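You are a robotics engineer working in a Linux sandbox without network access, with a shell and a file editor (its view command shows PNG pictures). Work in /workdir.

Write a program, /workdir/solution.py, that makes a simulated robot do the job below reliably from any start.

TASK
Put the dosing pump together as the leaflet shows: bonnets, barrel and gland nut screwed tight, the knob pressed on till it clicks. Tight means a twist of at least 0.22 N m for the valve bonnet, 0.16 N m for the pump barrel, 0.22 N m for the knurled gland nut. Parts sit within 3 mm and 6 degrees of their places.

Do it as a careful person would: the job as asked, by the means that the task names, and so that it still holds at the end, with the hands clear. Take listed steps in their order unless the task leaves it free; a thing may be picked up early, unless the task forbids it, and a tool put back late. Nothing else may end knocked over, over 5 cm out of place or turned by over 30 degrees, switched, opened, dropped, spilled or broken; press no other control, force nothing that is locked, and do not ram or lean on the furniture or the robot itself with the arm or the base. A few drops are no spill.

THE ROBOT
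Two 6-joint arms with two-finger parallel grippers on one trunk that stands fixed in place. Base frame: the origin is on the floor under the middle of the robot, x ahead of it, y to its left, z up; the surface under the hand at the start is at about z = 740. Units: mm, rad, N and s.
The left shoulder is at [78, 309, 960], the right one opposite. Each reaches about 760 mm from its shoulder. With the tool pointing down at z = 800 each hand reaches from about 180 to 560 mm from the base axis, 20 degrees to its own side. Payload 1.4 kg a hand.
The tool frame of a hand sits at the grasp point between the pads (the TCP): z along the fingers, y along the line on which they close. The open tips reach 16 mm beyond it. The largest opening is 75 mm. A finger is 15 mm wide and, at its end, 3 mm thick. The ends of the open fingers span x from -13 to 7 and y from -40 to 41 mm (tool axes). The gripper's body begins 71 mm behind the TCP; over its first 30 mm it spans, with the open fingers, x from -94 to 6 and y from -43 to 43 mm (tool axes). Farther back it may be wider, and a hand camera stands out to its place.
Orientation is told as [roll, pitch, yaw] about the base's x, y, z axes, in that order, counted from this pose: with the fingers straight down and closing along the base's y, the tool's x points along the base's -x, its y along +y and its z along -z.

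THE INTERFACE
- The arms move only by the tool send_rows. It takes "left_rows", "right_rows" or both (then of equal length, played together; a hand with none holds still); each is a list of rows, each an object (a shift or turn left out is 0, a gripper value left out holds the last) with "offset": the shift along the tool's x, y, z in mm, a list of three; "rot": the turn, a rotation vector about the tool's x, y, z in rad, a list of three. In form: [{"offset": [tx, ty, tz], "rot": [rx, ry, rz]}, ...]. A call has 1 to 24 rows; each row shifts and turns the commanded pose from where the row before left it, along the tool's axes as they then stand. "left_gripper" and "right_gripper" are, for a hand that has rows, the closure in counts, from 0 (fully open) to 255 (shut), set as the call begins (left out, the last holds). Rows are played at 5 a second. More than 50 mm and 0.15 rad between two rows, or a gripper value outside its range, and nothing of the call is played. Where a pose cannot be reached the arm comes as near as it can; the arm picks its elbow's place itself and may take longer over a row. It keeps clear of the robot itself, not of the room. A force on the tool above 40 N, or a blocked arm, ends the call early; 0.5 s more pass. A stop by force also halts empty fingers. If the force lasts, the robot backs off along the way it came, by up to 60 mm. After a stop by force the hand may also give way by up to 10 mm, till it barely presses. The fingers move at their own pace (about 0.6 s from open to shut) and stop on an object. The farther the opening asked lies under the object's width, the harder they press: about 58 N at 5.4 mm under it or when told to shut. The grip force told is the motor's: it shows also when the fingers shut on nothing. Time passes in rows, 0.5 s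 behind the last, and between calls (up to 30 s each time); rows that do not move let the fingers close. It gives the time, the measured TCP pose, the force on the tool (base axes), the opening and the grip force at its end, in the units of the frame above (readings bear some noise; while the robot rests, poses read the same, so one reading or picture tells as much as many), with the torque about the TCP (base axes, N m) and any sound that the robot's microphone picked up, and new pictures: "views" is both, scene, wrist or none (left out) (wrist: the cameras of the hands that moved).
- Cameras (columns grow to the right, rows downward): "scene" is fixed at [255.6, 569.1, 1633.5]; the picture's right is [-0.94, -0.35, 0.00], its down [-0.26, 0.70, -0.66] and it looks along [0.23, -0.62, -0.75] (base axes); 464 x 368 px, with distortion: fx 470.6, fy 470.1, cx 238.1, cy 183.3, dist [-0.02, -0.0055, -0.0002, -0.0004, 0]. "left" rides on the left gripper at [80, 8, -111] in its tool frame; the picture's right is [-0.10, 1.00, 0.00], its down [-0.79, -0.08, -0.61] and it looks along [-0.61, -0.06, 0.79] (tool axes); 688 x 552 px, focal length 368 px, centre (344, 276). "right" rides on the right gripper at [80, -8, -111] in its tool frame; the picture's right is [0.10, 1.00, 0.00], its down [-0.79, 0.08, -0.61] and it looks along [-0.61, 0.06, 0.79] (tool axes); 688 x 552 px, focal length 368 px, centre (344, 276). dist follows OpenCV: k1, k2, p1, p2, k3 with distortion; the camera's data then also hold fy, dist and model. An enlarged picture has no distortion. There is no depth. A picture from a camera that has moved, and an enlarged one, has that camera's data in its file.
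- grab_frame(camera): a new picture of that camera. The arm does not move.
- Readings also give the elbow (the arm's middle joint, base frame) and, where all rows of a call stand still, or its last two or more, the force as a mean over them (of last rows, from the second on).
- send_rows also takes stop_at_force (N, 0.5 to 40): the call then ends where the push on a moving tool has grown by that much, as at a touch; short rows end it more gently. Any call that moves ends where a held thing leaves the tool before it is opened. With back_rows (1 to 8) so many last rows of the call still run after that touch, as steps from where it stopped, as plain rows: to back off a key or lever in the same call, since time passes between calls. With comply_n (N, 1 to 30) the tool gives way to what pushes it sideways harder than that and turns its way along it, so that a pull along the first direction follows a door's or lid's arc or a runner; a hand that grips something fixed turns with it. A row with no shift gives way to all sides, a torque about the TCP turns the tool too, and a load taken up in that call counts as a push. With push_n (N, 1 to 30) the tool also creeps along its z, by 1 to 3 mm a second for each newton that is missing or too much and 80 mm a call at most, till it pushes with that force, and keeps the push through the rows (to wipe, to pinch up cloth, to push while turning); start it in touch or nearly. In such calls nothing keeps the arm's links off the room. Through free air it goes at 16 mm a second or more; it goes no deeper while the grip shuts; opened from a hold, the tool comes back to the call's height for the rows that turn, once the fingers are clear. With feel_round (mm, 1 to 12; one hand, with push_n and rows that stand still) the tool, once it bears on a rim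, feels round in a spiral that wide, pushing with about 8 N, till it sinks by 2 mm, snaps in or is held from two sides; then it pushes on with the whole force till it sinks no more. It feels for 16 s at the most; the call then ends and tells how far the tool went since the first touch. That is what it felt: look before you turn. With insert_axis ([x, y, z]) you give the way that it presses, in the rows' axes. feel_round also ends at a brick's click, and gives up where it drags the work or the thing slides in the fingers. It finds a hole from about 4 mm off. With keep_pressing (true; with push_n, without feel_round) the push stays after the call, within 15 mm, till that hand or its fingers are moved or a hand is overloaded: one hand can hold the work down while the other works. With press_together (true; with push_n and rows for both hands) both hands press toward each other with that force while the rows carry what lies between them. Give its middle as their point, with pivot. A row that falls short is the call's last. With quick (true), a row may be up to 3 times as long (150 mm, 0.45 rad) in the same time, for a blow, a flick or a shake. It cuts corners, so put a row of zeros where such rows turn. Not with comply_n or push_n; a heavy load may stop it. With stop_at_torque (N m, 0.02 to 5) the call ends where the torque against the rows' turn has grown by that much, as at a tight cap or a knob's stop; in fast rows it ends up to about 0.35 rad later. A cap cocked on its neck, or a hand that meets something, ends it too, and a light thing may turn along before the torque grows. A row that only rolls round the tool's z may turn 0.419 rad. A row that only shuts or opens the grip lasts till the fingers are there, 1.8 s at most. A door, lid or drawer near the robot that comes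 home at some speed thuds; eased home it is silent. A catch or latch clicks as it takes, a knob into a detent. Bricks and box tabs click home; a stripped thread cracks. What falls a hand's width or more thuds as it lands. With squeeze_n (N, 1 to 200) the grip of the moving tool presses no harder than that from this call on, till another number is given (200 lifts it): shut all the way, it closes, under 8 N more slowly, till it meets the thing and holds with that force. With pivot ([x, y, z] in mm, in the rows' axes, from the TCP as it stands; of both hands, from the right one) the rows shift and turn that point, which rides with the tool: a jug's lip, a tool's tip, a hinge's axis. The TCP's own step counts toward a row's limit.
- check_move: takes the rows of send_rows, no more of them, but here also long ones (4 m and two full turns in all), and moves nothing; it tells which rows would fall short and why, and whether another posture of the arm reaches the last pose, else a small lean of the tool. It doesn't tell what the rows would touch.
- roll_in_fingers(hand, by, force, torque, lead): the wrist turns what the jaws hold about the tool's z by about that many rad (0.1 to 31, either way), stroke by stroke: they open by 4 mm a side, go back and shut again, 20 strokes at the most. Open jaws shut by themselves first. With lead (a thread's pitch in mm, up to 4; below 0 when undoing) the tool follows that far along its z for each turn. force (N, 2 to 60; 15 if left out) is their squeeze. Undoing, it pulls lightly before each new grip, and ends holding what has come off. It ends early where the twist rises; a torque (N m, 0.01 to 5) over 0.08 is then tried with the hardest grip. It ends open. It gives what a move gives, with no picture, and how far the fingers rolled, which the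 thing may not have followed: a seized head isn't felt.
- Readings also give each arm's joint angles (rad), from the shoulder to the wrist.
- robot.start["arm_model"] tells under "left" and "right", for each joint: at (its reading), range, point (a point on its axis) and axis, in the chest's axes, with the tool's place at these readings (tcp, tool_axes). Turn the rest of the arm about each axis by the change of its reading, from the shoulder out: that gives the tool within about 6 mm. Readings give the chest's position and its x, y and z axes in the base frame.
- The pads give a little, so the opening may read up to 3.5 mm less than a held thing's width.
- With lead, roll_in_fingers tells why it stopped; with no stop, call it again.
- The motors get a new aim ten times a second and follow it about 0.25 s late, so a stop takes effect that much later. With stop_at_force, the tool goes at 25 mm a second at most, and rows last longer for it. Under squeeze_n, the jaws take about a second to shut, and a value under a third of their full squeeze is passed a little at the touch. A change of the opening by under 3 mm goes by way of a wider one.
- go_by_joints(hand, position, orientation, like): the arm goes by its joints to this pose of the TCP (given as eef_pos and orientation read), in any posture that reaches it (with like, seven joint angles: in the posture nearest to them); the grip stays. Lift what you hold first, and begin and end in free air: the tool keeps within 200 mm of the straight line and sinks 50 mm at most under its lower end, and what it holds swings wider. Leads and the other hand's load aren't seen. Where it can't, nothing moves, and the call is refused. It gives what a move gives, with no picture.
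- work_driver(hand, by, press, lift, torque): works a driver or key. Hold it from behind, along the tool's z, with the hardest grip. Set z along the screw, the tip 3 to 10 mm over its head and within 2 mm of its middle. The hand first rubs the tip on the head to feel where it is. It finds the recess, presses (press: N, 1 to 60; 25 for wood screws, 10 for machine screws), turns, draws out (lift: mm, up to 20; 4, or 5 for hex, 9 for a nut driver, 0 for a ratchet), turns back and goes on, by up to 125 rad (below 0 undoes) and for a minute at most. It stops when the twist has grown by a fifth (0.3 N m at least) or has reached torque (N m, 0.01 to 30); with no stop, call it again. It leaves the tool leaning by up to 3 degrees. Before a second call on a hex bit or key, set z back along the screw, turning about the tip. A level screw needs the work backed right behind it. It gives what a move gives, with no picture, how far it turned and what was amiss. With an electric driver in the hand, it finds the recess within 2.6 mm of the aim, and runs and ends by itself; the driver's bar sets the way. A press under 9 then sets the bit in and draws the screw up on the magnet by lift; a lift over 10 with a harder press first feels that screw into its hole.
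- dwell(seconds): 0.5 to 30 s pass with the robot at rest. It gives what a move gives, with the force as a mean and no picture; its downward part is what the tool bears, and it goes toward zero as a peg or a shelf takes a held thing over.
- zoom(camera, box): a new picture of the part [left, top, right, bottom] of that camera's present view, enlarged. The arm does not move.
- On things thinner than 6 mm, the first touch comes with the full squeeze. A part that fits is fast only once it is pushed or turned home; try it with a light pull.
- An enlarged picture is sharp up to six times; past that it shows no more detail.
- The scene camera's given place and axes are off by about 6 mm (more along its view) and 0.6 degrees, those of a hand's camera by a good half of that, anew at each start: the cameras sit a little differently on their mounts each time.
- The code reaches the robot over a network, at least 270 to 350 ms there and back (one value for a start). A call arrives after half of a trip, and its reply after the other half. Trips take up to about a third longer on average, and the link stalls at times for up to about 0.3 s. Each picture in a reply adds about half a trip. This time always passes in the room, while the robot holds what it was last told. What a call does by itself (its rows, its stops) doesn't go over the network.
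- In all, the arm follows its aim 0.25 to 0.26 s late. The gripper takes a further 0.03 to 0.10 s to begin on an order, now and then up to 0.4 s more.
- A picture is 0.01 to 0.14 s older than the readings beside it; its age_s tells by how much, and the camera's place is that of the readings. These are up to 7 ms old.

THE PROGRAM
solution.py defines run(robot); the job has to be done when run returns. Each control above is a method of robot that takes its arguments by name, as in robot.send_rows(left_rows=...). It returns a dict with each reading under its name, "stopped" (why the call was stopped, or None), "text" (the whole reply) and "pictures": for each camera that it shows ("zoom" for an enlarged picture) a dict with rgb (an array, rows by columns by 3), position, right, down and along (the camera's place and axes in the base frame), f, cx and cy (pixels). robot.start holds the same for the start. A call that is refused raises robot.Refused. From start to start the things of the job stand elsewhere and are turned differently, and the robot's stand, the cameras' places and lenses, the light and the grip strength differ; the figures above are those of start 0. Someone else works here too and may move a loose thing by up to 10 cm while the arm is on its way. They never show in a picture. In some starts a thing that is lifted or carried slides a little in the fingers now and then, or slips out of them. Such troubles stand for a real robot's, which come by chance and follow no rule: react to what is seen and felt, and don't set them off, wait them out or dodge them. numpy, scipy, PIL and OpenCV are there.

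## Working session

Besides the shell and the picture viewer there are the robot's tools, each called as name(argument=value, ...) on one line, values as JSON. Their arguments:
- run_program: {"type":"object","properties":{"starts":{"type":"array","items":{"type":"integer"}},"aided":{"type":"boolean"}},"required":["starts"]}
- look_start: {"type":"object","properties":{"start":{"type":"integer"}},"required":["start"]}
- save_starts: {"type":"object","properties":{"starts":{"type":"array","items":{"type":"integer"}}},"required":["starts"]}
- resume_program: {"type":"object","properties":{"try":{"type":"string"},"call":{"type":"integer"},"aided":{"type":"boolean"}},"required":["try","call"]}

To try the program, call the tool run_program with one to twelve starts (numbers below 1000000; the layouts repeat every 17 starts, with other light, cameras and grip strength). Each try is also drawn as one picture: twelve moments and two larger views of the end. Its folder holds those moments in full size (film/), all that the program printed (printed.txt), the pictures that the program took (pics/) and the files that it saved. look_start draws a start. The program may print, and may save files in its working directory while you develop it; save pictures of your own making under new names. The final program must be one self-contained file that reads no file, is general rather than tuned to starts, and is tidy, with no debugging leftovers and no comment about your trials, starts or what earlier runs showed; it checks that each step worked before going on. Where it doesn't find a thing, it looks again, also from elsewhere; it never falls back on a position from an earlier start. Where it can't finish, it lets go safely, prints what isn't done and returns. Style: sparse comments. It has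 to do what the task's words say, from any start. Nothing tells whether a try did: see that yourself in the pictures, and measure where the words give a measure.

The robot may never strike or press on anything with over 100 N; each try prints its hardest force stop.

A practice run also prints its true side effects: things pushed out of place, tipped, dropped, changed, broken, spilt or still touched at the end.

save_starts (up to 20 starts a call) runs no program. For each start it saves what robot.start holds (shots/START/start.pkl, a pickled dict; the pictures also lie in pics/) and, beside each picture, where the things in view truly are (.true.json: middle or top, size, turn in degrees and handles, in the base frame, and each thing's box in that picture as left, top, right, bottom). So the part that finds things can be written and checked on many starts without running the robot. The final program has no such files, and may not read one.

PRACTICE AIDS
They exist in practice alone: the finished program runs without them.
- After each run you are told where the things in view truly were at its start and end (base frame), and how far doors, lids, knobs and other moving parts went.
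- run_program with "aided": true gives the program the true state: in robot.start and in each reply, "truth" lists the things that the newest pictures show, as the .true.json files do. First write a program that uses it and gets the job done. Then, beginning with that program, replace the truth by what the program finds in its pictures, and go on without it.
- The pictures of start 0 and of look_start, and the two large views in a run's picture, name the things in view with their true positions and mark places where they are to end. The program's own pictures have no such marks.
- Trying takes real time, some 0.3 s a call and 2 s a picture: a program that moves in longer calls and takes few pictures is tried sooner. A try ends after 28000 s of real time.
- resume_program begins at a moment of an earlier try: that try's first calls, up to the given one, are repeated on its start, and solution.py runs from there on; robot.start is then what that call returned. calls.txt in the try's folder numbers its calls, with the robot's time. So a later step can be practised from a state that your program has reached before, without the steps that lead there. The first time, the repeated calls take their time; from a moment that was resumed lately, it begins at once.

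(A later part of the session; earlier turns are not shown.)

```bash
cd /workdir && ls -la . src runs && cat src/kin.py src/dev.py src/ex0.py
```

```text
.:
total 120
drwxr-xr-x  8 agent agent 4096 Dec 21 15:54 .
drwxr-xr-x 22 root  root  4096 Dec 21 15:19 ..
-rw-r--r--  1 agent agent 1083 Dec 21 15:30 an1.py
-rw-r--r--  1 agent agent 2069 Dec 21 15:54 an2.py
-rw-r--r--  1 agent agent 6597 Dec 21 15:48 bundle.py
-rw-r--r--  1 agent agent 1264 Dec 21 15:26 ex1.py
-rw-r--r--  1 agent agent 2430 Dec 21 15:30 ex2.py
-rw-r--r--  1 agent agent 1053 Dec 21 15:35 ex3.py
-rw-r--r--  1 agent agent 1233 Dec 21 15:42 ex4.py
-rw-r--r--  1 agent agent 1259 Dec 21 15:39 fit1.py
-rw-r--r--  1 agent agent 1825 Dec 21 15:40 fit2.py
-rw-r--r--  1 agent agent 1005 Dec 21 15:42 fit3.py
-rw-r--r--  1 agent agent 5946 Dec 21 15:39 fitlib.py
-rw-r--r--  1 agent agent  473 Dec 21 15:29 mont.py
drwxr-xr-x  2 agent agent 4096 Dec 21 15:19 pics
-rw-r--r--  1 agent agent 1036 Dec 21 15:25 rect.py
drwxr-xr-x 12 agent agent 4096 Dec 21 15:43 runs
-rw-r--r--  1 agent agent 1642 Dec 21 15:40 shapes0.py
-rw-r--r--  1 agent agent 1559 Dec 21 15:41 shapes1.py
drwxr-xr-x 19 agent agent 4096 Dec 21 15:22 shots
-rw-r--r--  1 agent agent 7368 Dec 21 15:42 solution.py
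drwxr-xr-x  2 agent agent 4096 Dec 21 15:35 src
drwxr-xr-x  3 agent agent 4096 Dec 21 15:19 start0
-rw-r--r--  1 agent agent  729 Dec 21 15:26 t_kin.py
-rw-r--r--  1 agent agent  785 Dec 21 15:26 t_reach.py
drwxr-xr-x  2 agent agent 4096 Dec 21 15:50 v

runs:
total 48
drwxr-xr-x 12 agent agent 4096 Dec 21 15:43 .
drwxr-xr-x  8 agent agent 4096 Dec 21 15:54 ..
drwxr-xr-x  4 agent agent 4096 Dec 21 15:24 002_start9
drwxr-xr-x  4 agent agent 4096 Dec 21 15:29 003_start9
drwxr-xr-x  4 agent agent 4096 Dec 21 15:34 004_start26
drwxr-xr-x  4 agent agent 4096 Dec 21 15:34 004_start43
drwxr-xr-x  4 agent agent 4096 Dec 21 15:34 004_start9
drwxr-xr-x  4 agent agent 4096 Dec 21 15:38 005_start9
drwxr-xr-x  4 agent agent 4096 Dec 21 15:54 006_start26
drwxr-xr-x  4 agent agent 4096 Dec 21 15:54 006_start43
drwxr-xr-x  4 agent agent 4096 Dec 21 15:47 006_start60
drwxr-xr-x  4 agent agent 4096 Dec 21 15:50 006_start9

src:
total 20
drwxr-xr-x 2 agent agent 4096 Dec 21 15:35 .
drwxr-xr-x 8 agent agent 4096 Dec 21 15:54 ..
-rw-r--r-- 1 agent agent  869 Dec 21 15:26 dev.py
-rw-r--r-- 1 agent agent 1939 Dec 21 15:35 ex0.py
-rw-r--r-- 1 agent agent 3327 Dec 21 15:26 kin.py
import numpy as np
import cv2
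from scipy.spatial.transform import Rotation

DOWN = np.diag([-1.0, 1.0, -1.0])
UP = np.array([0.0, 0.0, 1.0])
JOINTS = [0, 1, 3, 4, 5, 6]


def unit(v):
    return v / np.linalg.norm(v, axis=-1, keepdims=True)


def rot(v):
    return cv2.Rodrigues(np.asarray(v, float))[0]


def rotvec(R):
    return Rotation.from_matrix(R).as_rotvec()


def pose(R, p):
    T = np.eye(4)
    T[:3, :3], T[:3, 3] = R, p
    return T


def inv(T):
    return pose(T[:3, :3].T, -T[:3, :3].T @ T[:3, 3])


def apply(T, P):
    return np.asarray(P, float) @ T[:3, :3].T + T[:3, 3]


def attitude(heading, lean):
    """Tool axes with level jaws; the hand camera looks toward the heading, the fingers lean that way."""
    return rot([0, 0, heading]) @ rot([0, -lean, 0]) @ DOWN


class Chain:
    def __init__(self, model, chest):
        pick = lambda key: np.array(model[key], float)[JOINTS]
        self.at, self.range = pick("at"), pick("range")
        self.point, self.axis = pick("point") + chest, unit(pick("axis"))
        u, _, vt = np.linalg.svd(np.array(model["tool_axes"], float).T)
        self.home = pose(u @ vt, np.array(model["tcp"]) + chest)
        p, a = self.point, self.axis
        self.base = p[0, :2]
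        out = np.cross(a[1], UP)
        self.azimuth = np.arctan2(out[1], out[0])
        z = self.home[:3, 2]
        wrist = p[4] + a[4] * ((p[3] - p[4]) @ a[4])
        flat = np.array([[(x - p[0]) @ out, x[2]] for x in (p[1], p[2], p[3], wrist)])
        self.shoulder = flat[0]
        links = np.diff(flat, axis=0)
        self.length = np.linalg.norm(links, axis=1)
        self.wrist = apply(inv(self.home), wrist)
        self.signs = np.array([a[0, 2], 1, 1, 1, np.sign(a[4] @ np.cross(a[1], z)), np.sign(a[5] @ z)])
        self.zero = np.zeros(6)
        self.zero = self.at - self.ik(self.home)[0]

    def fk(self, q, frames=False):
        T, out = np.eye(4), []
        for p, a, d in zip(self.point, self.axis, q - self.at):
            out.append((apply(T, p), T[:3, :3] @ a))
            R = rot(a * d)
            T = T @ pose(R, p - R @ p)
        return (T @ self.home, out) if frames else T @ self.home

    def ik(self, T):
        """Joint angles for one pose or a stack of them, and the stretch of the elbow (1 is straight)."""
        R, p = T[..., :3, :3], T[..., :3, 3]
        w = p + R @ self.wrist
        d = w[..., :2] - self.base
        az = np.arctan2(d[..., 1], d[..., 0])
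        out = np.stack([np.cos(az), np.sin(az), 0 * az], -1)
        side = np.cross(UP, out)
        z = R[..., 2]
        a4 = np.arctan2((z * out).sum(-1), z[..., 2]) % (2 * np.pi)
        swing = -np.arcsin(np.clip((z * side).sum(-1), -1, 1))
        l2, l3, l4 = self.length
        r = np.linalg.norm(d, axis=-1) - self.shoulder[0] - l4 * np.sin(a4)
        h = w[..., 2] - self.shoulder[1] - l4 * np.cos(a4)
        span = np.hypot(r, h)
        bend = np.arccos(np.clip((span ** 2 - l2 ** 2 - l3 ** 2) / (2 * l2 * l3), -1, 1))
        a2 = np.arctan2(r, h) - np.arctan2(l3 * np.sin(bend), l2 + l3 * np.cos(bend))
        hinge = unit(np.cross(side, z))
        roll = np.arctan2(-(hinge * R[..., 1]).sum(-1), (hinge * R[..., 0]).sum(-1))
        q = np.stack([az, a2, bend, a4 - a2 - bend, swing, roll], -1) * self.signs + self.zero
        return q, span / (l2 + l3)
import pickle, time, atexit
np.set_printoptions(precision=3, suppress=True, linewidth=200)


class Logged:
    def __init__(self, robot):
        self.robot, self.start, self.Refused, self.log = robot, robot.start, robot.Refused, []
        self.keep("start", {}, robot.start)

    def keep(self, name, kw, r):
        e = {k: v for k, v in r.items() if k != "pictures"}
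        e["pictures"] = {c: {k: v for k, v in p.items() if k != "rgb"} for c, p in (r.get("pictures") or {}).items()}
        self.log.append((name, kw, e))

    def note(self, name, **kw):
        self.log.append(("note:" + name, kw, None))

    def save(self):
        pickle.dump(self.log, open("log.pkl", "wb"))

    def __getattr__(self, name):
        def call(**kw):
            r = getattr(self.robot, name)(**kw)
            self.keep(name, kw, r)
            return r
        return call
def reading(r, h):
    return pose(Rotation.from_euler("xyz", r[h + "_orientation"]).as_matrix() @ DOWN, r[h + "_eef_pos"])

def rows_between(A, B, step=40, turn=0.12):
    n = int(max(1, np.ceil(np.linalg.norm(B[:3, 3] - A[:3, 3]) / step), np.ceil(np.linalg.norm(rotvec(A[:3, :3].T @ B[:3, :3])) / turn)))
    w = rotvec(A[:3, :3].T @ B[:3, :3]) / n
    d = (B[:3, 3] - A[:3, 3]) / n
    R = A[:3, :3]; out = []
    for i in range(n):
        out.append({"offset": (R.T @ d).tolist(), "rot": w.tolist()})
        R = R @ rot(w)
    return out

class Arm:
    def __init__(s, robot, h):
        s.robot, s.h = robot, h
        s.chain = Chain(robot.start["arm_model"][h], np.array(robot.start["chest position"])) if "arm_model" in robot.start else None
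        s.cmd = reading(robot.start, h)
    def rows(s, rows, **kw):
        r = s.robot.send_rows(**{s.h + "_rows": rows}, **kw)
        s.T = reading(r, s.h)
        if r["stopped"] or "out of reach" in r["text"]: print(s.h, r["t"], r["stopped"], "short" * ("out of reach" in r["text"]))
        return r
    def go(s, T, **kw):
        rows = rows_between(s.cmd, T)
        s.cmd = T.copy()
        while len(rows) > 24:
            s.rows(rows[:24]); rows = rows[24:]
        return s.rows(rows, **kw)
    def aim(s, p, lean, psi=0, back=0):
        d = np.array(p[:2]) - s.chain.base
        R = attitude(np.arctan2(d[1], d[0]) + np.radians(psi), np.radians(lean))
        look = R @ unit(np.array([-80, 8 if s.h == "right" else -8, 111.]))
        return pose(R, np.array(p, float) - look * back)

def closeup(robot, arm, pic, p, size):
    d = np.array(p) - pic["position"]
    z = d @ pic["along"]
    u, v = pic["cx"] + pic["f"] * (d @ pic["right"]) / z, pic["cy"] + pic["f"] * (d @ pic["down"]) / z
    h = max(46, size * pic["f"] / z / 2)
    return robot.zoom(camera=arm.h, box=[int(max(0,u - h * 1.25)), int(max(0,v - h)), int(min(688,u + h * 1.25)), int(min(552,v + h))])
```

```bash
cd /workdir && cat fitlib.py shapes1.py an2.py
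```

```text
import sys,json,glob,pickle
sys.path.insert(0,'/workdir/src')
from kin import *
np.set_printoptions(precision=2,suppress=True,linewidth=200)
def load(f):
    p=json.load(open(f[:-4]+'.json')); p['rgb']=cv2.imread(f)[...,::-1].copy(); return p
class View:
    def __init__(s,pic):
        s.rgb=pic['rgb'];s.f=pic['f'];s.c=np.array([pic['cx'],pic['cy']])-0.5
        u,_,vt=np.linalg.svd(np.array([pic['right'],pic['down'],pic['along']],float).T)
        s.T=pose(u@vt,pic['position'])
        s.img=cv2.GaussianBlur(np.log(s.rgb.astype(np.float32)+30),(0,0),0.8)
        s.mask=np.ones(s.rgb.shape[:2],np.uint8)
    def px(s,P): return P[...,:2]/P[...,2:]*s.f+s.c
    def at(s,uv,img=None):
        uv=uv.astype(np.float32); sh=uv.shape[:-1]
        uv=uv.reshape(-1,sh[-1],2)
        return cv2.remap(s.img if img is None else img,uv[...,0],uv[...,1],cv2.INTER_LINEAR,borderMode=cv2.BORDER_REPLICATE).reshape(*sh,-1)
    def search(s,uv,n,W):
        st=np.arange(-W-1,W+1.1,0.5); t=n[:,::-1]*[1,-1]
        g=sum(s.at(uv[:,None]+st[:,None]*n[:,None]+k*t[:,None]) for k in(-1.2,0,1.2))/3
        g=np.linalg.norm(g[:,2:]-g[:,:-2],axis=-1); st=st[1:-1]
        a,b,c=g[:,:-2],g[:,1:-1],g[:,2:]; st=st[1:-1]
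        sc=np.where((b>=a)&(b>c),b/(b+0.06)*np.exp(-0.5*(st/(0.6*W))**2),0)
        k=sc.argmax(1);i=np.arange(len(k))
        a,b,c=a[i,k],b[i,k],c[i,k]
        off=st[k]+0.25*(a-c)/np.minimum(a-2*b+c,-1e-9)
        return off,np.where(sc[i,k]>0,b,0)
class Shape:
    def __init__(s,prof):
        s.prof=np.array(prof,float)   # r,z,rimweight,wallweight(to next)
        s.res=0.1
        s.bm=np.zeros((int(s.prof[:,1].max()/s.res)+3,int(s.prof[:,0].max()/s.res)+3),np.uint8)
        cv2.fillPoly(s.bm,[np.round((s.prof[:,:2]/s.res+[0,1])*16).astype(np.int32)],1,shift=4)
        s.bm=cv2.erode(s.bm,np.ones((3,3)))
    def inside(s,P):
        r=np.minimum(np.hypot(P[...,0],P[...,1])/s.res+.5,s.bm.shape[1]-1).astype(int)
        z=np.clip(P[...,2]/s.res+1.5,0,s.bm.shape[0]-1).astype(int)
        return s.bm[z,r]>0
    def samples(s,c,step=1.0):
        out=[]
        for i,(r,z,w,ww) in enumerate(s.prof):
            if w>0:
                a=np.linspace(0,2*np.pi,int(np.clip(2*np.pi*r/step,12,150)),endpoint=False)
                out.append(np.c_[a*0+i,a*0,a,a*0+w,a*0])
            if ww>0:
                r1,z1=s.prof[i+1,:2]
                k=(r+(r1-r)/(z1-z)*(c[2]-z))/np.hypot(c[0],c[1])
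                if abs(k)<1:
                    n=int(max(2,abs(z1-z)/step));t=(np.arange(n)+.5)/n
                    for sg in(1,-1): out.append(np.c_[t*0+i,t,t*0+np.arctan2(c[1],c[0])+sg*np.arccos(k),t*0+ww,t*0+1])
        S=np.vstack(out)
        P,_=s.points(S)
        ts=np.r_[np.geomspace(.3,5,12),np.arange(6,100,1.)]
        vis=~s.inside(P[:,None]+ts[:,None]*unit(c-P)[:,None]).any(1)
        return S[vis]
    def points(s,S,prof=None):
        prof=s.prof if prof is None else prof
        i=S[:,0].astype(int);j=np.minimum(i+1,len(prof)-1)
        d=prof[j,:2]-prof[i,:2]
        rz=prof[i,:2]+S[:,1:2]*d
        c,sn=np.cos(S[:,2]),np.sin(S[:,2])
        P=np.c_[rz[:,0]*c,rz[:,0]*sn,rz[:,1]]
        D=np.where(S[:,4:5]>0,np.c_[d[:,0]*c,d[:,0]*sn,d[:,1]],np.c_[-sn,c,0*c])
        return P,unit(D)
def geom(v,sh,T,step=1.0):
    S=sh.samples(inv(T)[:3,3],step);P,D=sh.points(S)
    uv=v.px(apply(T,P));t=unit(v.px(apply(T,P+.01*D))-uv);n=t[:,::-1]*[1,-1]
    H,W=v.mask.shape
    ok=(uv>3).all(1)&(uv<[W-4,H-4]).all(1)
    return S[ok],P[ok],uv[ok],n[ok]
def move(T,x): return pose(rot(x[3:6])@T[:3,:3],T[:3,3]+x[:3])
def refine(v,sh,T,Ws=(10,6,4,3,2,2)):
    for W in Ws:
        S,P,uv,n=geom(v,sh,T); off,g=v.search(uv,n,W); tg=uv+off[:,None]*n
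        w0=S[:,3]*g/(g+.06)
        for it in range(3):
            f=lambda T:((v.px(apply(T,P))-tg)*n).sum(1)
            r=f(T);J=np.stack([(f(move(T,e*1e-4))-r)/1e-4 for e in np.eye(6)],1)
            w=w0/(1+(r/(W*.3))**2)
            T=move(T,-np.linalg.solve(J.T@(J*w[:,None])+np.diag([.1,.1,.1,300,300,300]),J.T@(w*r)))
    r=f(T)
    return T,(w0*np.exp(-.5*r**2)).sum()/S[:,3].sum(),(S,tg,n,w0)
def omaps(v,sig):
    gx=cv2.Sobel(v.img,-1,1,0)/8;gy=cv2.Sobel(v.img,-1,0,1)/8
    out=[]
    for a in np.arange(8)*np.pi/8:
        al=np.linalg.norm(gx*np.cos(a)+gy*np.sin(a),axis=-1);ac=np.linalg.norm(-gx*np.sin(a)+gy*np.cos(a),axis=-1)
        g=np.maximum(al-ac*1.5,0);g=g/(g+.03)
        g=cv2.GaussianBlur(cv2.dilate(g,np.ones((2*int(sig)+1,)*2)),(0,0),sig)
        out.append(g)
    return np.array(out)
def coarse(v,sh,T0,rad,k=4):
    O=omaps(v,2);O=O-O.mean(0)*.7
    O=np.pad(O,((0,0),(rad+2,rad+2),(rad+2,rad+2)))
    cand=[]
    x=unit(np.cross(T0[:3,2],T0[:3,3]))
    for sc in(.88,.92,.96,1,1.04,1.08):
      for tl in(-.08,0,.08):
        T=pose(rot(x*tl)@T0[:3,:3],T0[:3,3]*sc)
        S,P,uv,n=geom(v,sh,T,2.0)
        b=np.round(np.arctan2(n[:,1],n[:,0])/np.pi*8).astype(int)%8
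        acc=np.zeros((rad+1,rad+1),np.float32)
        for (a,c),o,w in zip(np.round(uv).astype(int)+2,b,S[:,3]): acc+=w*O[o,c:c+2*rad+1:2,a:a+2*rad+1:2]
        j,i=np.unravel_index(acc.argmax(),acc.shape)
        U=T.copy();U[:2,3]+=(np.array([i,j])*2-rad)*U[2,3]/v.f
        cand.append((acc.max()/S[:,3].sum(),U))
    cand.sort(key=lambda c:-c[0])
    return max((refine(v,sh,U) for _,U in cand[:k]),key=lambda r:r[1])
def draw(v,sh,T,im=None,col=(0,255,0)):
    im=v.rgb.copy() if im is None else im
    S,P,uv,n=geom(v,sh,T,1.5)
    for p in uv: cv2.circle(im,tuple(np.round(p*16).astype(int)),16,col,-1,cv2.LINE_AA,4)
    return im,uv
def crop(im,uv,size=400,flip=True):
    c=(uv.min(0)+uv.max(0))/2;h=(uv.max(0)-uv.min(0)).max()*.58
    k=size/2/h*(-1 if flip else 1)
    return cv2.warpAffine(im,np.array([[k,0,size/2-k*c[0]],[0,k,size/2-k*c[1]]]),(size,size),flags=cv2.INTER_CUBIC)
def sheet(ims,f,cols=4):
    ims=list(ims)+[ims[0]*0]*(-len(ims)%cols)
    cv2.imwrite(f,np.vstack([np.hstack(ims[i:i+cols]) for i in range(0,len(ims),cols)])[...,::-1])
PROF={
'seat':[(4.5,0,0,0),(5.5,0,0,0),(7,2.5,.5,1),(7,8,0,0),(14,8,1,1),(14,16.45,1,0),(13.5,17,0,0),(6.15,17,1,0),(4.5,15,.7,0)],
'poppet':[(0,0,0,0),(2.8,0,0,0),(3.9,1.7,.5,1),(3.9,14,0,0),(9.5,14,1,1),(9.5,23,1,0),(4,23,.3,1),(4,28,.3,1),(2.6,30,.5,0),(0,30,0,0)],
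'ring':[(13.65,1.2,.5,0),(15,0,0,0),(19.5,.5,1,1),(19.5,7.55,1,0),(19,8,0,0),(15,8,.5,0),(13.65,6.75,1,0)],
'bush':[(6.65,0,0,0),(14,0,0,0),(15.8,1.8,.5,1),(15.8,7,0,0),(19,7,1,1),(19,15,1,0),(6.65,15,1,0)],
'knob':[(0,0,0,0),(13,1,1,1),(13,19,1,1),(11,22,1,0),(0,22,0,0)],
'nut':[(20,0,0,0),(25,1.3,.3,.3),(25,23.5,.5,0),(23.5,25,1,0),(8.77,25,1,0),(8.77,22.1,.5,0),(20,22,0,0)],
'barrel':[(16.5,0,0,0),(25.3,0.2,.3,.3),(25.3,20.8,.4,0),(20,24.8,1,.5),(20,66,.7,0),(19,68,0,0),(20,70,.5,0),(19,72,0,0),(20,74,.5,0),(19,76,0,0),(20,78,.7,0),(18.6,80,0,0),(17.8,80,1,0),(16.5,77.9,1,0)],
'bonnet':[(17,0,0,0),(21,0,.3,.3),(20.7,23,.4,0),(15,25.7,1,.5),(15,49.4,1,0),(13.45,51.5,.7,0),(6.2,51.5,.3,.3),(7,60,0,.3),(7.1,64.8,.3,1),(6.15,69.5,1,0),(4.05,69.5,1,0),(4,40,0,0)],
'piston':[(0,0,0,0),(15,0,0,0),(16,2,1,1),(16,8,1,1),(16,11,1,1),(16,19.2,1,0),(15.5,20,0,0),(6,20,0,.7),(6,103.2,.5,0),(4.5,105,.5,0),(0,105,0,0)],
'port':[(7.6,0,0,0),(14.5,0,0,0),(16,2,.5,0),(14.5,4,0,0),(16,6,.7,0),(14.5,8,0,0),(16,10,.7,0),(14.5,12,0,0),(16,14,1,0),(14.6,16,1,0),(9.2,16,1,0),(7.6,14.35,1,0)],
'mid':[(5,0,0,0),(18.5,0,0,0),(20,2,.5,0),(18.5,4,0,0),(20,6,.7,0),(18.5,8,0,0),(20,10,.7,0),(18.5,12,0,0),(20,14,1,0),(18.6,16,.5,0),(13,15.6,.3,.5),(13,19.5,1,0),(11.35,21.5,1,0),(4.97,21.5,1,0)],
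}
from fitlib import *
from scipy.optimize import least_squares
def grav(fr,T):
    # lever arms (m) of gravity on: elbow, wrist, tool
    out=np.zeros((6,3))
    pts=[fr[2][0],fr[3][0],apply(T,[-44,0,-110])]
    for j,(p,a) in enumerate(fr):
        for k,(x,first) in enumerate(zip(pts,(1,2,5))):
            if j<=first: out[j,k]=a@np.cross((x-p)/1000,[0,0,-1])
    return out
for run in sys.argv[1:]:
  L=pickle.load(open(run+'/log.pkl','rb'));s=L[0][2];cams=pickle.load(open(run+'/cams.pkl','rb'))
  for h in('right','left'):
    c=Chain(s['arm_model'][h],np.array(s['chest position']))
    D=[];last=c.at
    for hh,e,Tr,Tt,sc in cams:
        if hh!=h: continue
        q=np.array(e[h+'_joint angles'])[JOINTS];T,fr=c.fk(q,True)
        D.append((q,fr,Tr,Tt,grav(fr,T),np.sign(q-last),T));last=q
    def pred(x,d):
        q,fr,Tr,Tt,g,sg,_=d
        dq=x[:6]+x[12:18]*(g@[.3,.6,1])+x[18:24]*sg+x[30:36]*(q-[0,.5,1.5,.7,1.57,0])
        M=pose(rot(x[27:30]),x[24:27]*100)
        for (p,a),t in zip(fr,dq): R=rot(a*t);M=M@pose(R,p-R@p)
        return M@Tr@pose(rot(x[9:12]),x[6:9]*100)
    def rs(x):
        out=[]
        for d in D:
            P=pred(x,d);E=inv(P)@d[3];k=np.array([0,0,200.])
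            out.append(np.r_[apply(E,k)-k,np.degrees(rotvec(E[:3,:3]))])
        return np.array(out)
    print(run,h,'raw',rs(np.zeros(36)).std(0),rs(np.zeros(36)).mean(0))
    for name,idx in(('off+mount',range(12)),('+grav',range(18)),('+backlash',range(24)),('+base',range(30)),('+gain',list(range(24))+list(range(30,36)))):
        idx=list(idx)
        def f(y):
            x=np.zeros(36);x[idx]=y;return np.r_[(rs(x)/[.4,.4,.4,.1,.1,.1]).ravel(),y/np.where((np.array(idx)>8)&(np.array(idx)<12),.006,.05)]
        y=least_squares(f,np.zeros(len(idx)),loss='soft_l1').x;x=np.zeros(36);x[idx]=y
        print('  ',name,rs(x).std(0))
        if name in('+backlash',): print('      off',np.degrees(x[:6]),'mount',x[6:9]*100,np.degrees(x[9:12]),'\n      grav',np.degrees(x[12:18]),'bl',np.degrees(x[18:24]))
        if name=='+gain': print('      gain',x[30:]*100)
```

```bash
cd /workdir && cat bundle.py ex4.py; ls runs/006_start9 runs/006_start60; ls start0/pics shots/0 shots/0/pics
```

```text
from fitlib import *
import fitlib
from shapes1 import PROF
import scipy.sparse as sp, scipy.sparse.linalg as spl
SH={k:Shape(v) for k,v in PROF.items()}
PARTS=[('seat',375,286),('seat',610,293),('poppet',362,175),('poppet',676,157),('ring',354,99),('piston',341,-214),('bush',581,-176),('bonnet',602,91),('bonnet',633,-22),('barrel',437,-311),('nut',483,-452),('knob',378,-98)]
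# params: per part dx,dy,dz,scale ; pump: x,y,yaw,spacing,zport,zmid,sport,smid, bx,by,bz,px,py,pz
NP=len(PARTS)*4
G0=np.r_[np.zeros(NP),486,-57,np.pi/2,78,36,36,0,0,107,28,36,135,45,8]
def wpts(G,i,P):
    g=G[NP:]
    if i<len(PARTS): return P*(1+G[4*i+3])+[PARTS[i][1]+G[4*i],PARTS[i][2]+G[4*i+1],740+G[4*i+2]]
    k=i-len(PARTS);Tp=pose(rot([0,0,g[2]]),[g[0],g[1],740])
    if k<3: return apply(Tp,P*(1+g[7 if k==1 else 6])+[(k-1)*g[3],0,g[5 if k==1 else 4]])
    return apply(Tp,P*(g[8:11] if k==3 else g[11:14]))
def boxedges(n1,n2):
    P=[];D=[]
    for s in(1,-1):
        t=np.linspace(-.95,.95,n1);P.append(np.c_[t,0*t+s,0*t+1]);D.append(np.tile([1,0,0],(n1,1)))
        t=np.linspace(-.9,.9,n2);P.append(np.c_[0*t+s,t,0*t+1]);D.append(np.tile([0,1,0],(n2,1)))
    return np.vstack(P),np.vstack(D)
NO=len(PARTS)+5
def feats(v,G,Tc,step=2.):
    out=[];eye=Tc[:3,3];Ti=inv(Tc);g=G[NP:];Tp=pose(rot([0,0,g[2]]),[g[0],g[1],740])
    for i in range(NO):
        k=i-len(PARTS)
        if k<3:
            sh=SH[PARTS[i][0] if k<0 else 'mid' if k==1 else 'port']
            o=wpts(G,i,np.zeros(3));c=eye-o
            if k>=0:c=Tp[:3,:3].T@c
            oc=apply(Ti,o)
            if oc[2]<60 or np.abs(oc[:2]/oc[2]).max()>1.1: continue
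            S=sh.samples(c,max(step,oc[2]/v.f*2.5));P,D=sh.points(S);w=S[:,3]
            if v.f<500: w=w*(w>=.7)
        else:
            P,D=boxedges(50,15);w=np.ones(len(P))*.5
        W=wpts(G,i,P);C=apply(Ti,W)
        uv=v.px(C);t=unit(v.px(apply(Ti,wpts(G,i,P+.001*D)))-uv);n=t[:,::-1]*[1,-1]
        ok=(uv>3).all(1)&(uv<[684,548]).all(1)&(C[:,2]>30)&(w>0)
        ok[ok]=v.mask[uv[ok,1].astype(int),uv[ok,0].astype(int)]>0
        if k==4 or k<0:
            Q=apply(inv(Tp),W[:,None]+np.arange(2,200,3.)[:,None]*unit(eye-W)[:,None])
            ok&=~((np.abs(Q[...,:2])<g[8:10]).all(-1)&(Q[...,2]<g[10])).any(1)
        if ok.sum()>5: out.append((i,P[ok],uv[ok],n[ok],w[ok]))
    return out
def corr(v,G,Tc,W):
    C=[];tot=0
    for i,P,uv,n,w in feats(v,G,Tc):
        off,g=v.search(uv,n,W);C.append((i,P,uv+off[:,None]*n,n,w*g/(g+.06)));tot+=w.sum()
    return C,tot
def res(v,G,Tc,C):
    Ti=inv(Tc);return np.concatenate([((v.px(apply(Ti,wpts(G,i,P)))-tg)*n).sum(1) for i,P,tg,n,w in C])
def fitcam(v,G,Tc,Ws):
    for W in Ws:
        C,tot=corr(v,G,Tc,W);w0=np.concatenate([c[4] for c in C])
        for it in range(3):
            r=res(v,G,Tc,C);J=np.stack([(res(v,G,move(Tc,e*1e-4),C)-r)/1e-4 for e in np.eye(6)],1);w=w0/(1+(r/(W*.3))**2)
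            Tc=move(Tc,-np.linalg.solve(J.T@(J*w[:,None])+np.diag([.1,.1,.1,300,300,300]),J.T@(w*r)))
    return Tc,(w0*np.exp(-.5*r**2)).sum()/tot
def init(v,G,T0):
    rad=40;O=omaps(v,2);O=np.pad(O-O.mean(0)*.7,((0,0),(rad+2,rad+2),(rad+2,rad+2)));cand=[]
    F=feats(v,G,T0,4);UV=np.vstack([f[2] for f in F]);n=np.vstack([f[3] for f in F]);w=np.concatenate([f[4] for f in F])
    Pc=np.vstack([apply(inv(T0),wpts(G,f[0],f[1])) for f in F]);b=np.round(np.arctan2(n[:,1],n[:,0])/np.pi*8).astype(int)%8
    for ro in(-.06,-.03,0,.03,.06):
      for dz in(-10,0,10):
        M=pose(rot([0,0,ro]),[0,0,dz]);uv=np.clip(v.px(apply(M,Pc)),0,[687,551]);acc=np.zeros((rad+1,rad+1),np.float32)
        for (a,c),o,ww in zip(np.round(uv).astype(int)+2,b,w): acc+=ww*O[o,c:c+2*rad+1:2,a:a+2*rad+1:2]
        j,i=np.unravel_index(acc.argmax(),acc.shape);d=(np.array([i,j])*2-rad)/v.f
        cand.append((acc.max(),T0@inv(pose(rot([-d[1],d[0],0]),[0,0,0])@M)))
    cand.sort(key=lambda c:-c[0])
    return max((fitcam(v,G,T,(10,7,5,3,2)) for _,T in cand[:2]),key=lambda r:r[1])
def views(run):
    L=pickle.load(open(run+'/log.pkl','rb'));out=[]
    for h in('right','left'):
        es=[e for n,kw,e in L[1:] if e and h in e['pictures']];fs=sorted(glob.glob(f'{run}/pics/*_{h}.png'))[1:]
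        vs=[View(load(f)) for f in fs]
        m=(np.percentile([v.rgb.max(-1) for v in vs],40,axis=0)<75).astype(np.uint8);m[:200]=0
        m=1-cv2.dilate(cv2.morphologyEx(m,cv2.MORPH_CLOSE,np.ones((25,25))),np.ones((9,9)))
        for v,e in zip(vs,es): v.mask=m;v.h=h;v.e=e;out.append(v)
    return out,L
def bundle(vs,G,Ts,Ws):
    pw=np.r_[np.tile([10,10,1e3,1e3],len(PARTS)),np.full(14,.1)]
    for W in Ws:
        Cs=[corr(v,G,T,W)[0] for v,T in zip(vs,Ts)]
        for it in range(2):
            A=np.diag(pw);b=pw*(G-G0);keep=[]
            for v,T,C in zip(vs,Ts,Cs):
                r=res(v,G,T,C);w=np.concatenate([c[4] for c in C])/(1+(r/(W*.3))**2)
                Jc=np.stack([(res(v,G,move(T,e*1e-4),C)-r)/1e-4 for e in np.eye(6)],1)
                Jg=np.zeros((len(r),len(G)));o=0
                for c in C:
                    m=len(c[1])
                    for k in(range(4*c[0],4*c[0]+4) if c[0]<len(PARTS) else range(NP,len(G))):
                        Jg[o:o+m,k]=(res(v,G+np.eye(len(G))[k]*1e-5,T,[c])-r[o:o+m])/1e-5
                    o+=m
                Hc=np.linalg.inv(Jc.T@(Jc*w[:,None]));B=Jg.T@(Jc*w[:,None]);bc=Jc.T@(w*r)
                A+=Jg.T@(Jg*w[:,None])-B@Hc@B.T;b+=Jg.T@(w*r)-B@Hc@bc;keep.append((Hc,B,bc))
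            d=-np.linalg.solve(A,b);G=G+d
            Ts=[move(T,-Hc@(bc+B.T@d)) for T,(Hc,B,bc) in zip(Ts,keep)]
    return G,Ts
if __name__=='__main__':
    run=sys.argv[1];vs,L=views(run)
    try: G=pickle.load(open('v/G.pkl','rb'))
    except: G=G0.copy()
    R=[init(v,G,v.T) for v in vs];print(np.round([r[1] for r in R],2))
    good=[i for i,r in enumerate(R) if r[1]>.8*np.median([r[1] for r in R])]
    G,Ts=bundle([vs[i] for i in good],G,[R[i][0] for i in good],(8,6,5,4,3,2,2))
    R2=[fitcam(v,G,Ts[good.index(i)],(2,)) if i in good else init(v,G,v.T) for i,v in enumerate(vs)];print(np.round([r[1] for r in R2],2))
    for p,g in zip(PARTS,G[:NP].reshape(-1,4)):print(p[0],g*[1,1,1,100],end='; ')
    print(G[NP:]*np.r_[1,1,57.3,1,1,1,100,100,np.ones(6)])
    if run.endswith('t9'): pickle.dump(G,open('v/G.pkl','wb'))
    pickle.dump([(v.h,v.e,v.T,T,s) for v,(T,s) in zip(vs,R2)],open(run+'/cams.pkl','wb'))
    ims=[]
    for i in(0,30):
        im=vs[i].rgb.copy()
        for f in feats(vs[i],G,R2[i][0]):
            for p in f[2]: cv2.circle(im,tuple(np.round(p*16).astype(int)),10,(0,255,0),-1,cv2.LINE_AA,4)
        ims.append(im)
    sheet(ims,'v/a.png',2)
def run(robot):
    robot = Logged(robot)
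    try:
        L, R = Arm(robot, "left"), Arm(robot, "right")
        rng = np.random.default_rng(2)
        L.go(L.aim((200, 560, 980), 0)); R.go(R.aim((200, -560, 980), 0))
        for arm in (R, L):
            n = 0
            home = arm.cmd.copy()
            while n < 22:
                at = np.array([485., -55, 780]) + rng.normal(size=3) * [60, 90, 0] + ([0, 0, 0] if n % 2 else [0, -150 if arm is R else 200, 0])
                T = arm.aim(at, rng.uniform(-15, 42), rng.uniform(-100, 100), rng.uniform(100, 260))
                q, s = arm.chain.ik(T)
                cam = apply(T, [80, 0, -111])
                if s > .985 or s < .45 or T[2, 3] < 885 or cam[2] < 900 or T[0, 3] > 560 or (q < arm.chain.range[:, 0] + .1).any() or (q > arm.chain.range[:, 1] - .1).any(): continue
                rows = rows_between(arm.cmd, T, 45, .14)
                if len(rows) > 19: continue
                if "short" in robot.check_move(**{arm.h + "_rows": rows})["text"]: continue
                arm.cmd = T
                arm.rows(rows + [{}] * 5)
                arm.rows([{}] * 2, views="wrist")
                n += 1
            arm.go(home)
    finally:
        robot.save()
runs/006_start60:
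calls.txt
film
film.png
log.pkl
pics
printed.txt
solution.py

runs/006_start9:
calls.txt
cams.pkl
film
film.png
log.pkl
pics
printed.txt
solution.py
shots/0:
pics
start.pkl

shots/0/pics:
000_left.json
000_left.png
000_left.true.json
000_right.json
000_right.png
000_right.true.json
000_scene.json
000_scene.png
000_scene.true.json

start0/pics:
000_left.json
000_left.png
000_right.json
000_right.png
000_scene.json
000_scene.png
```

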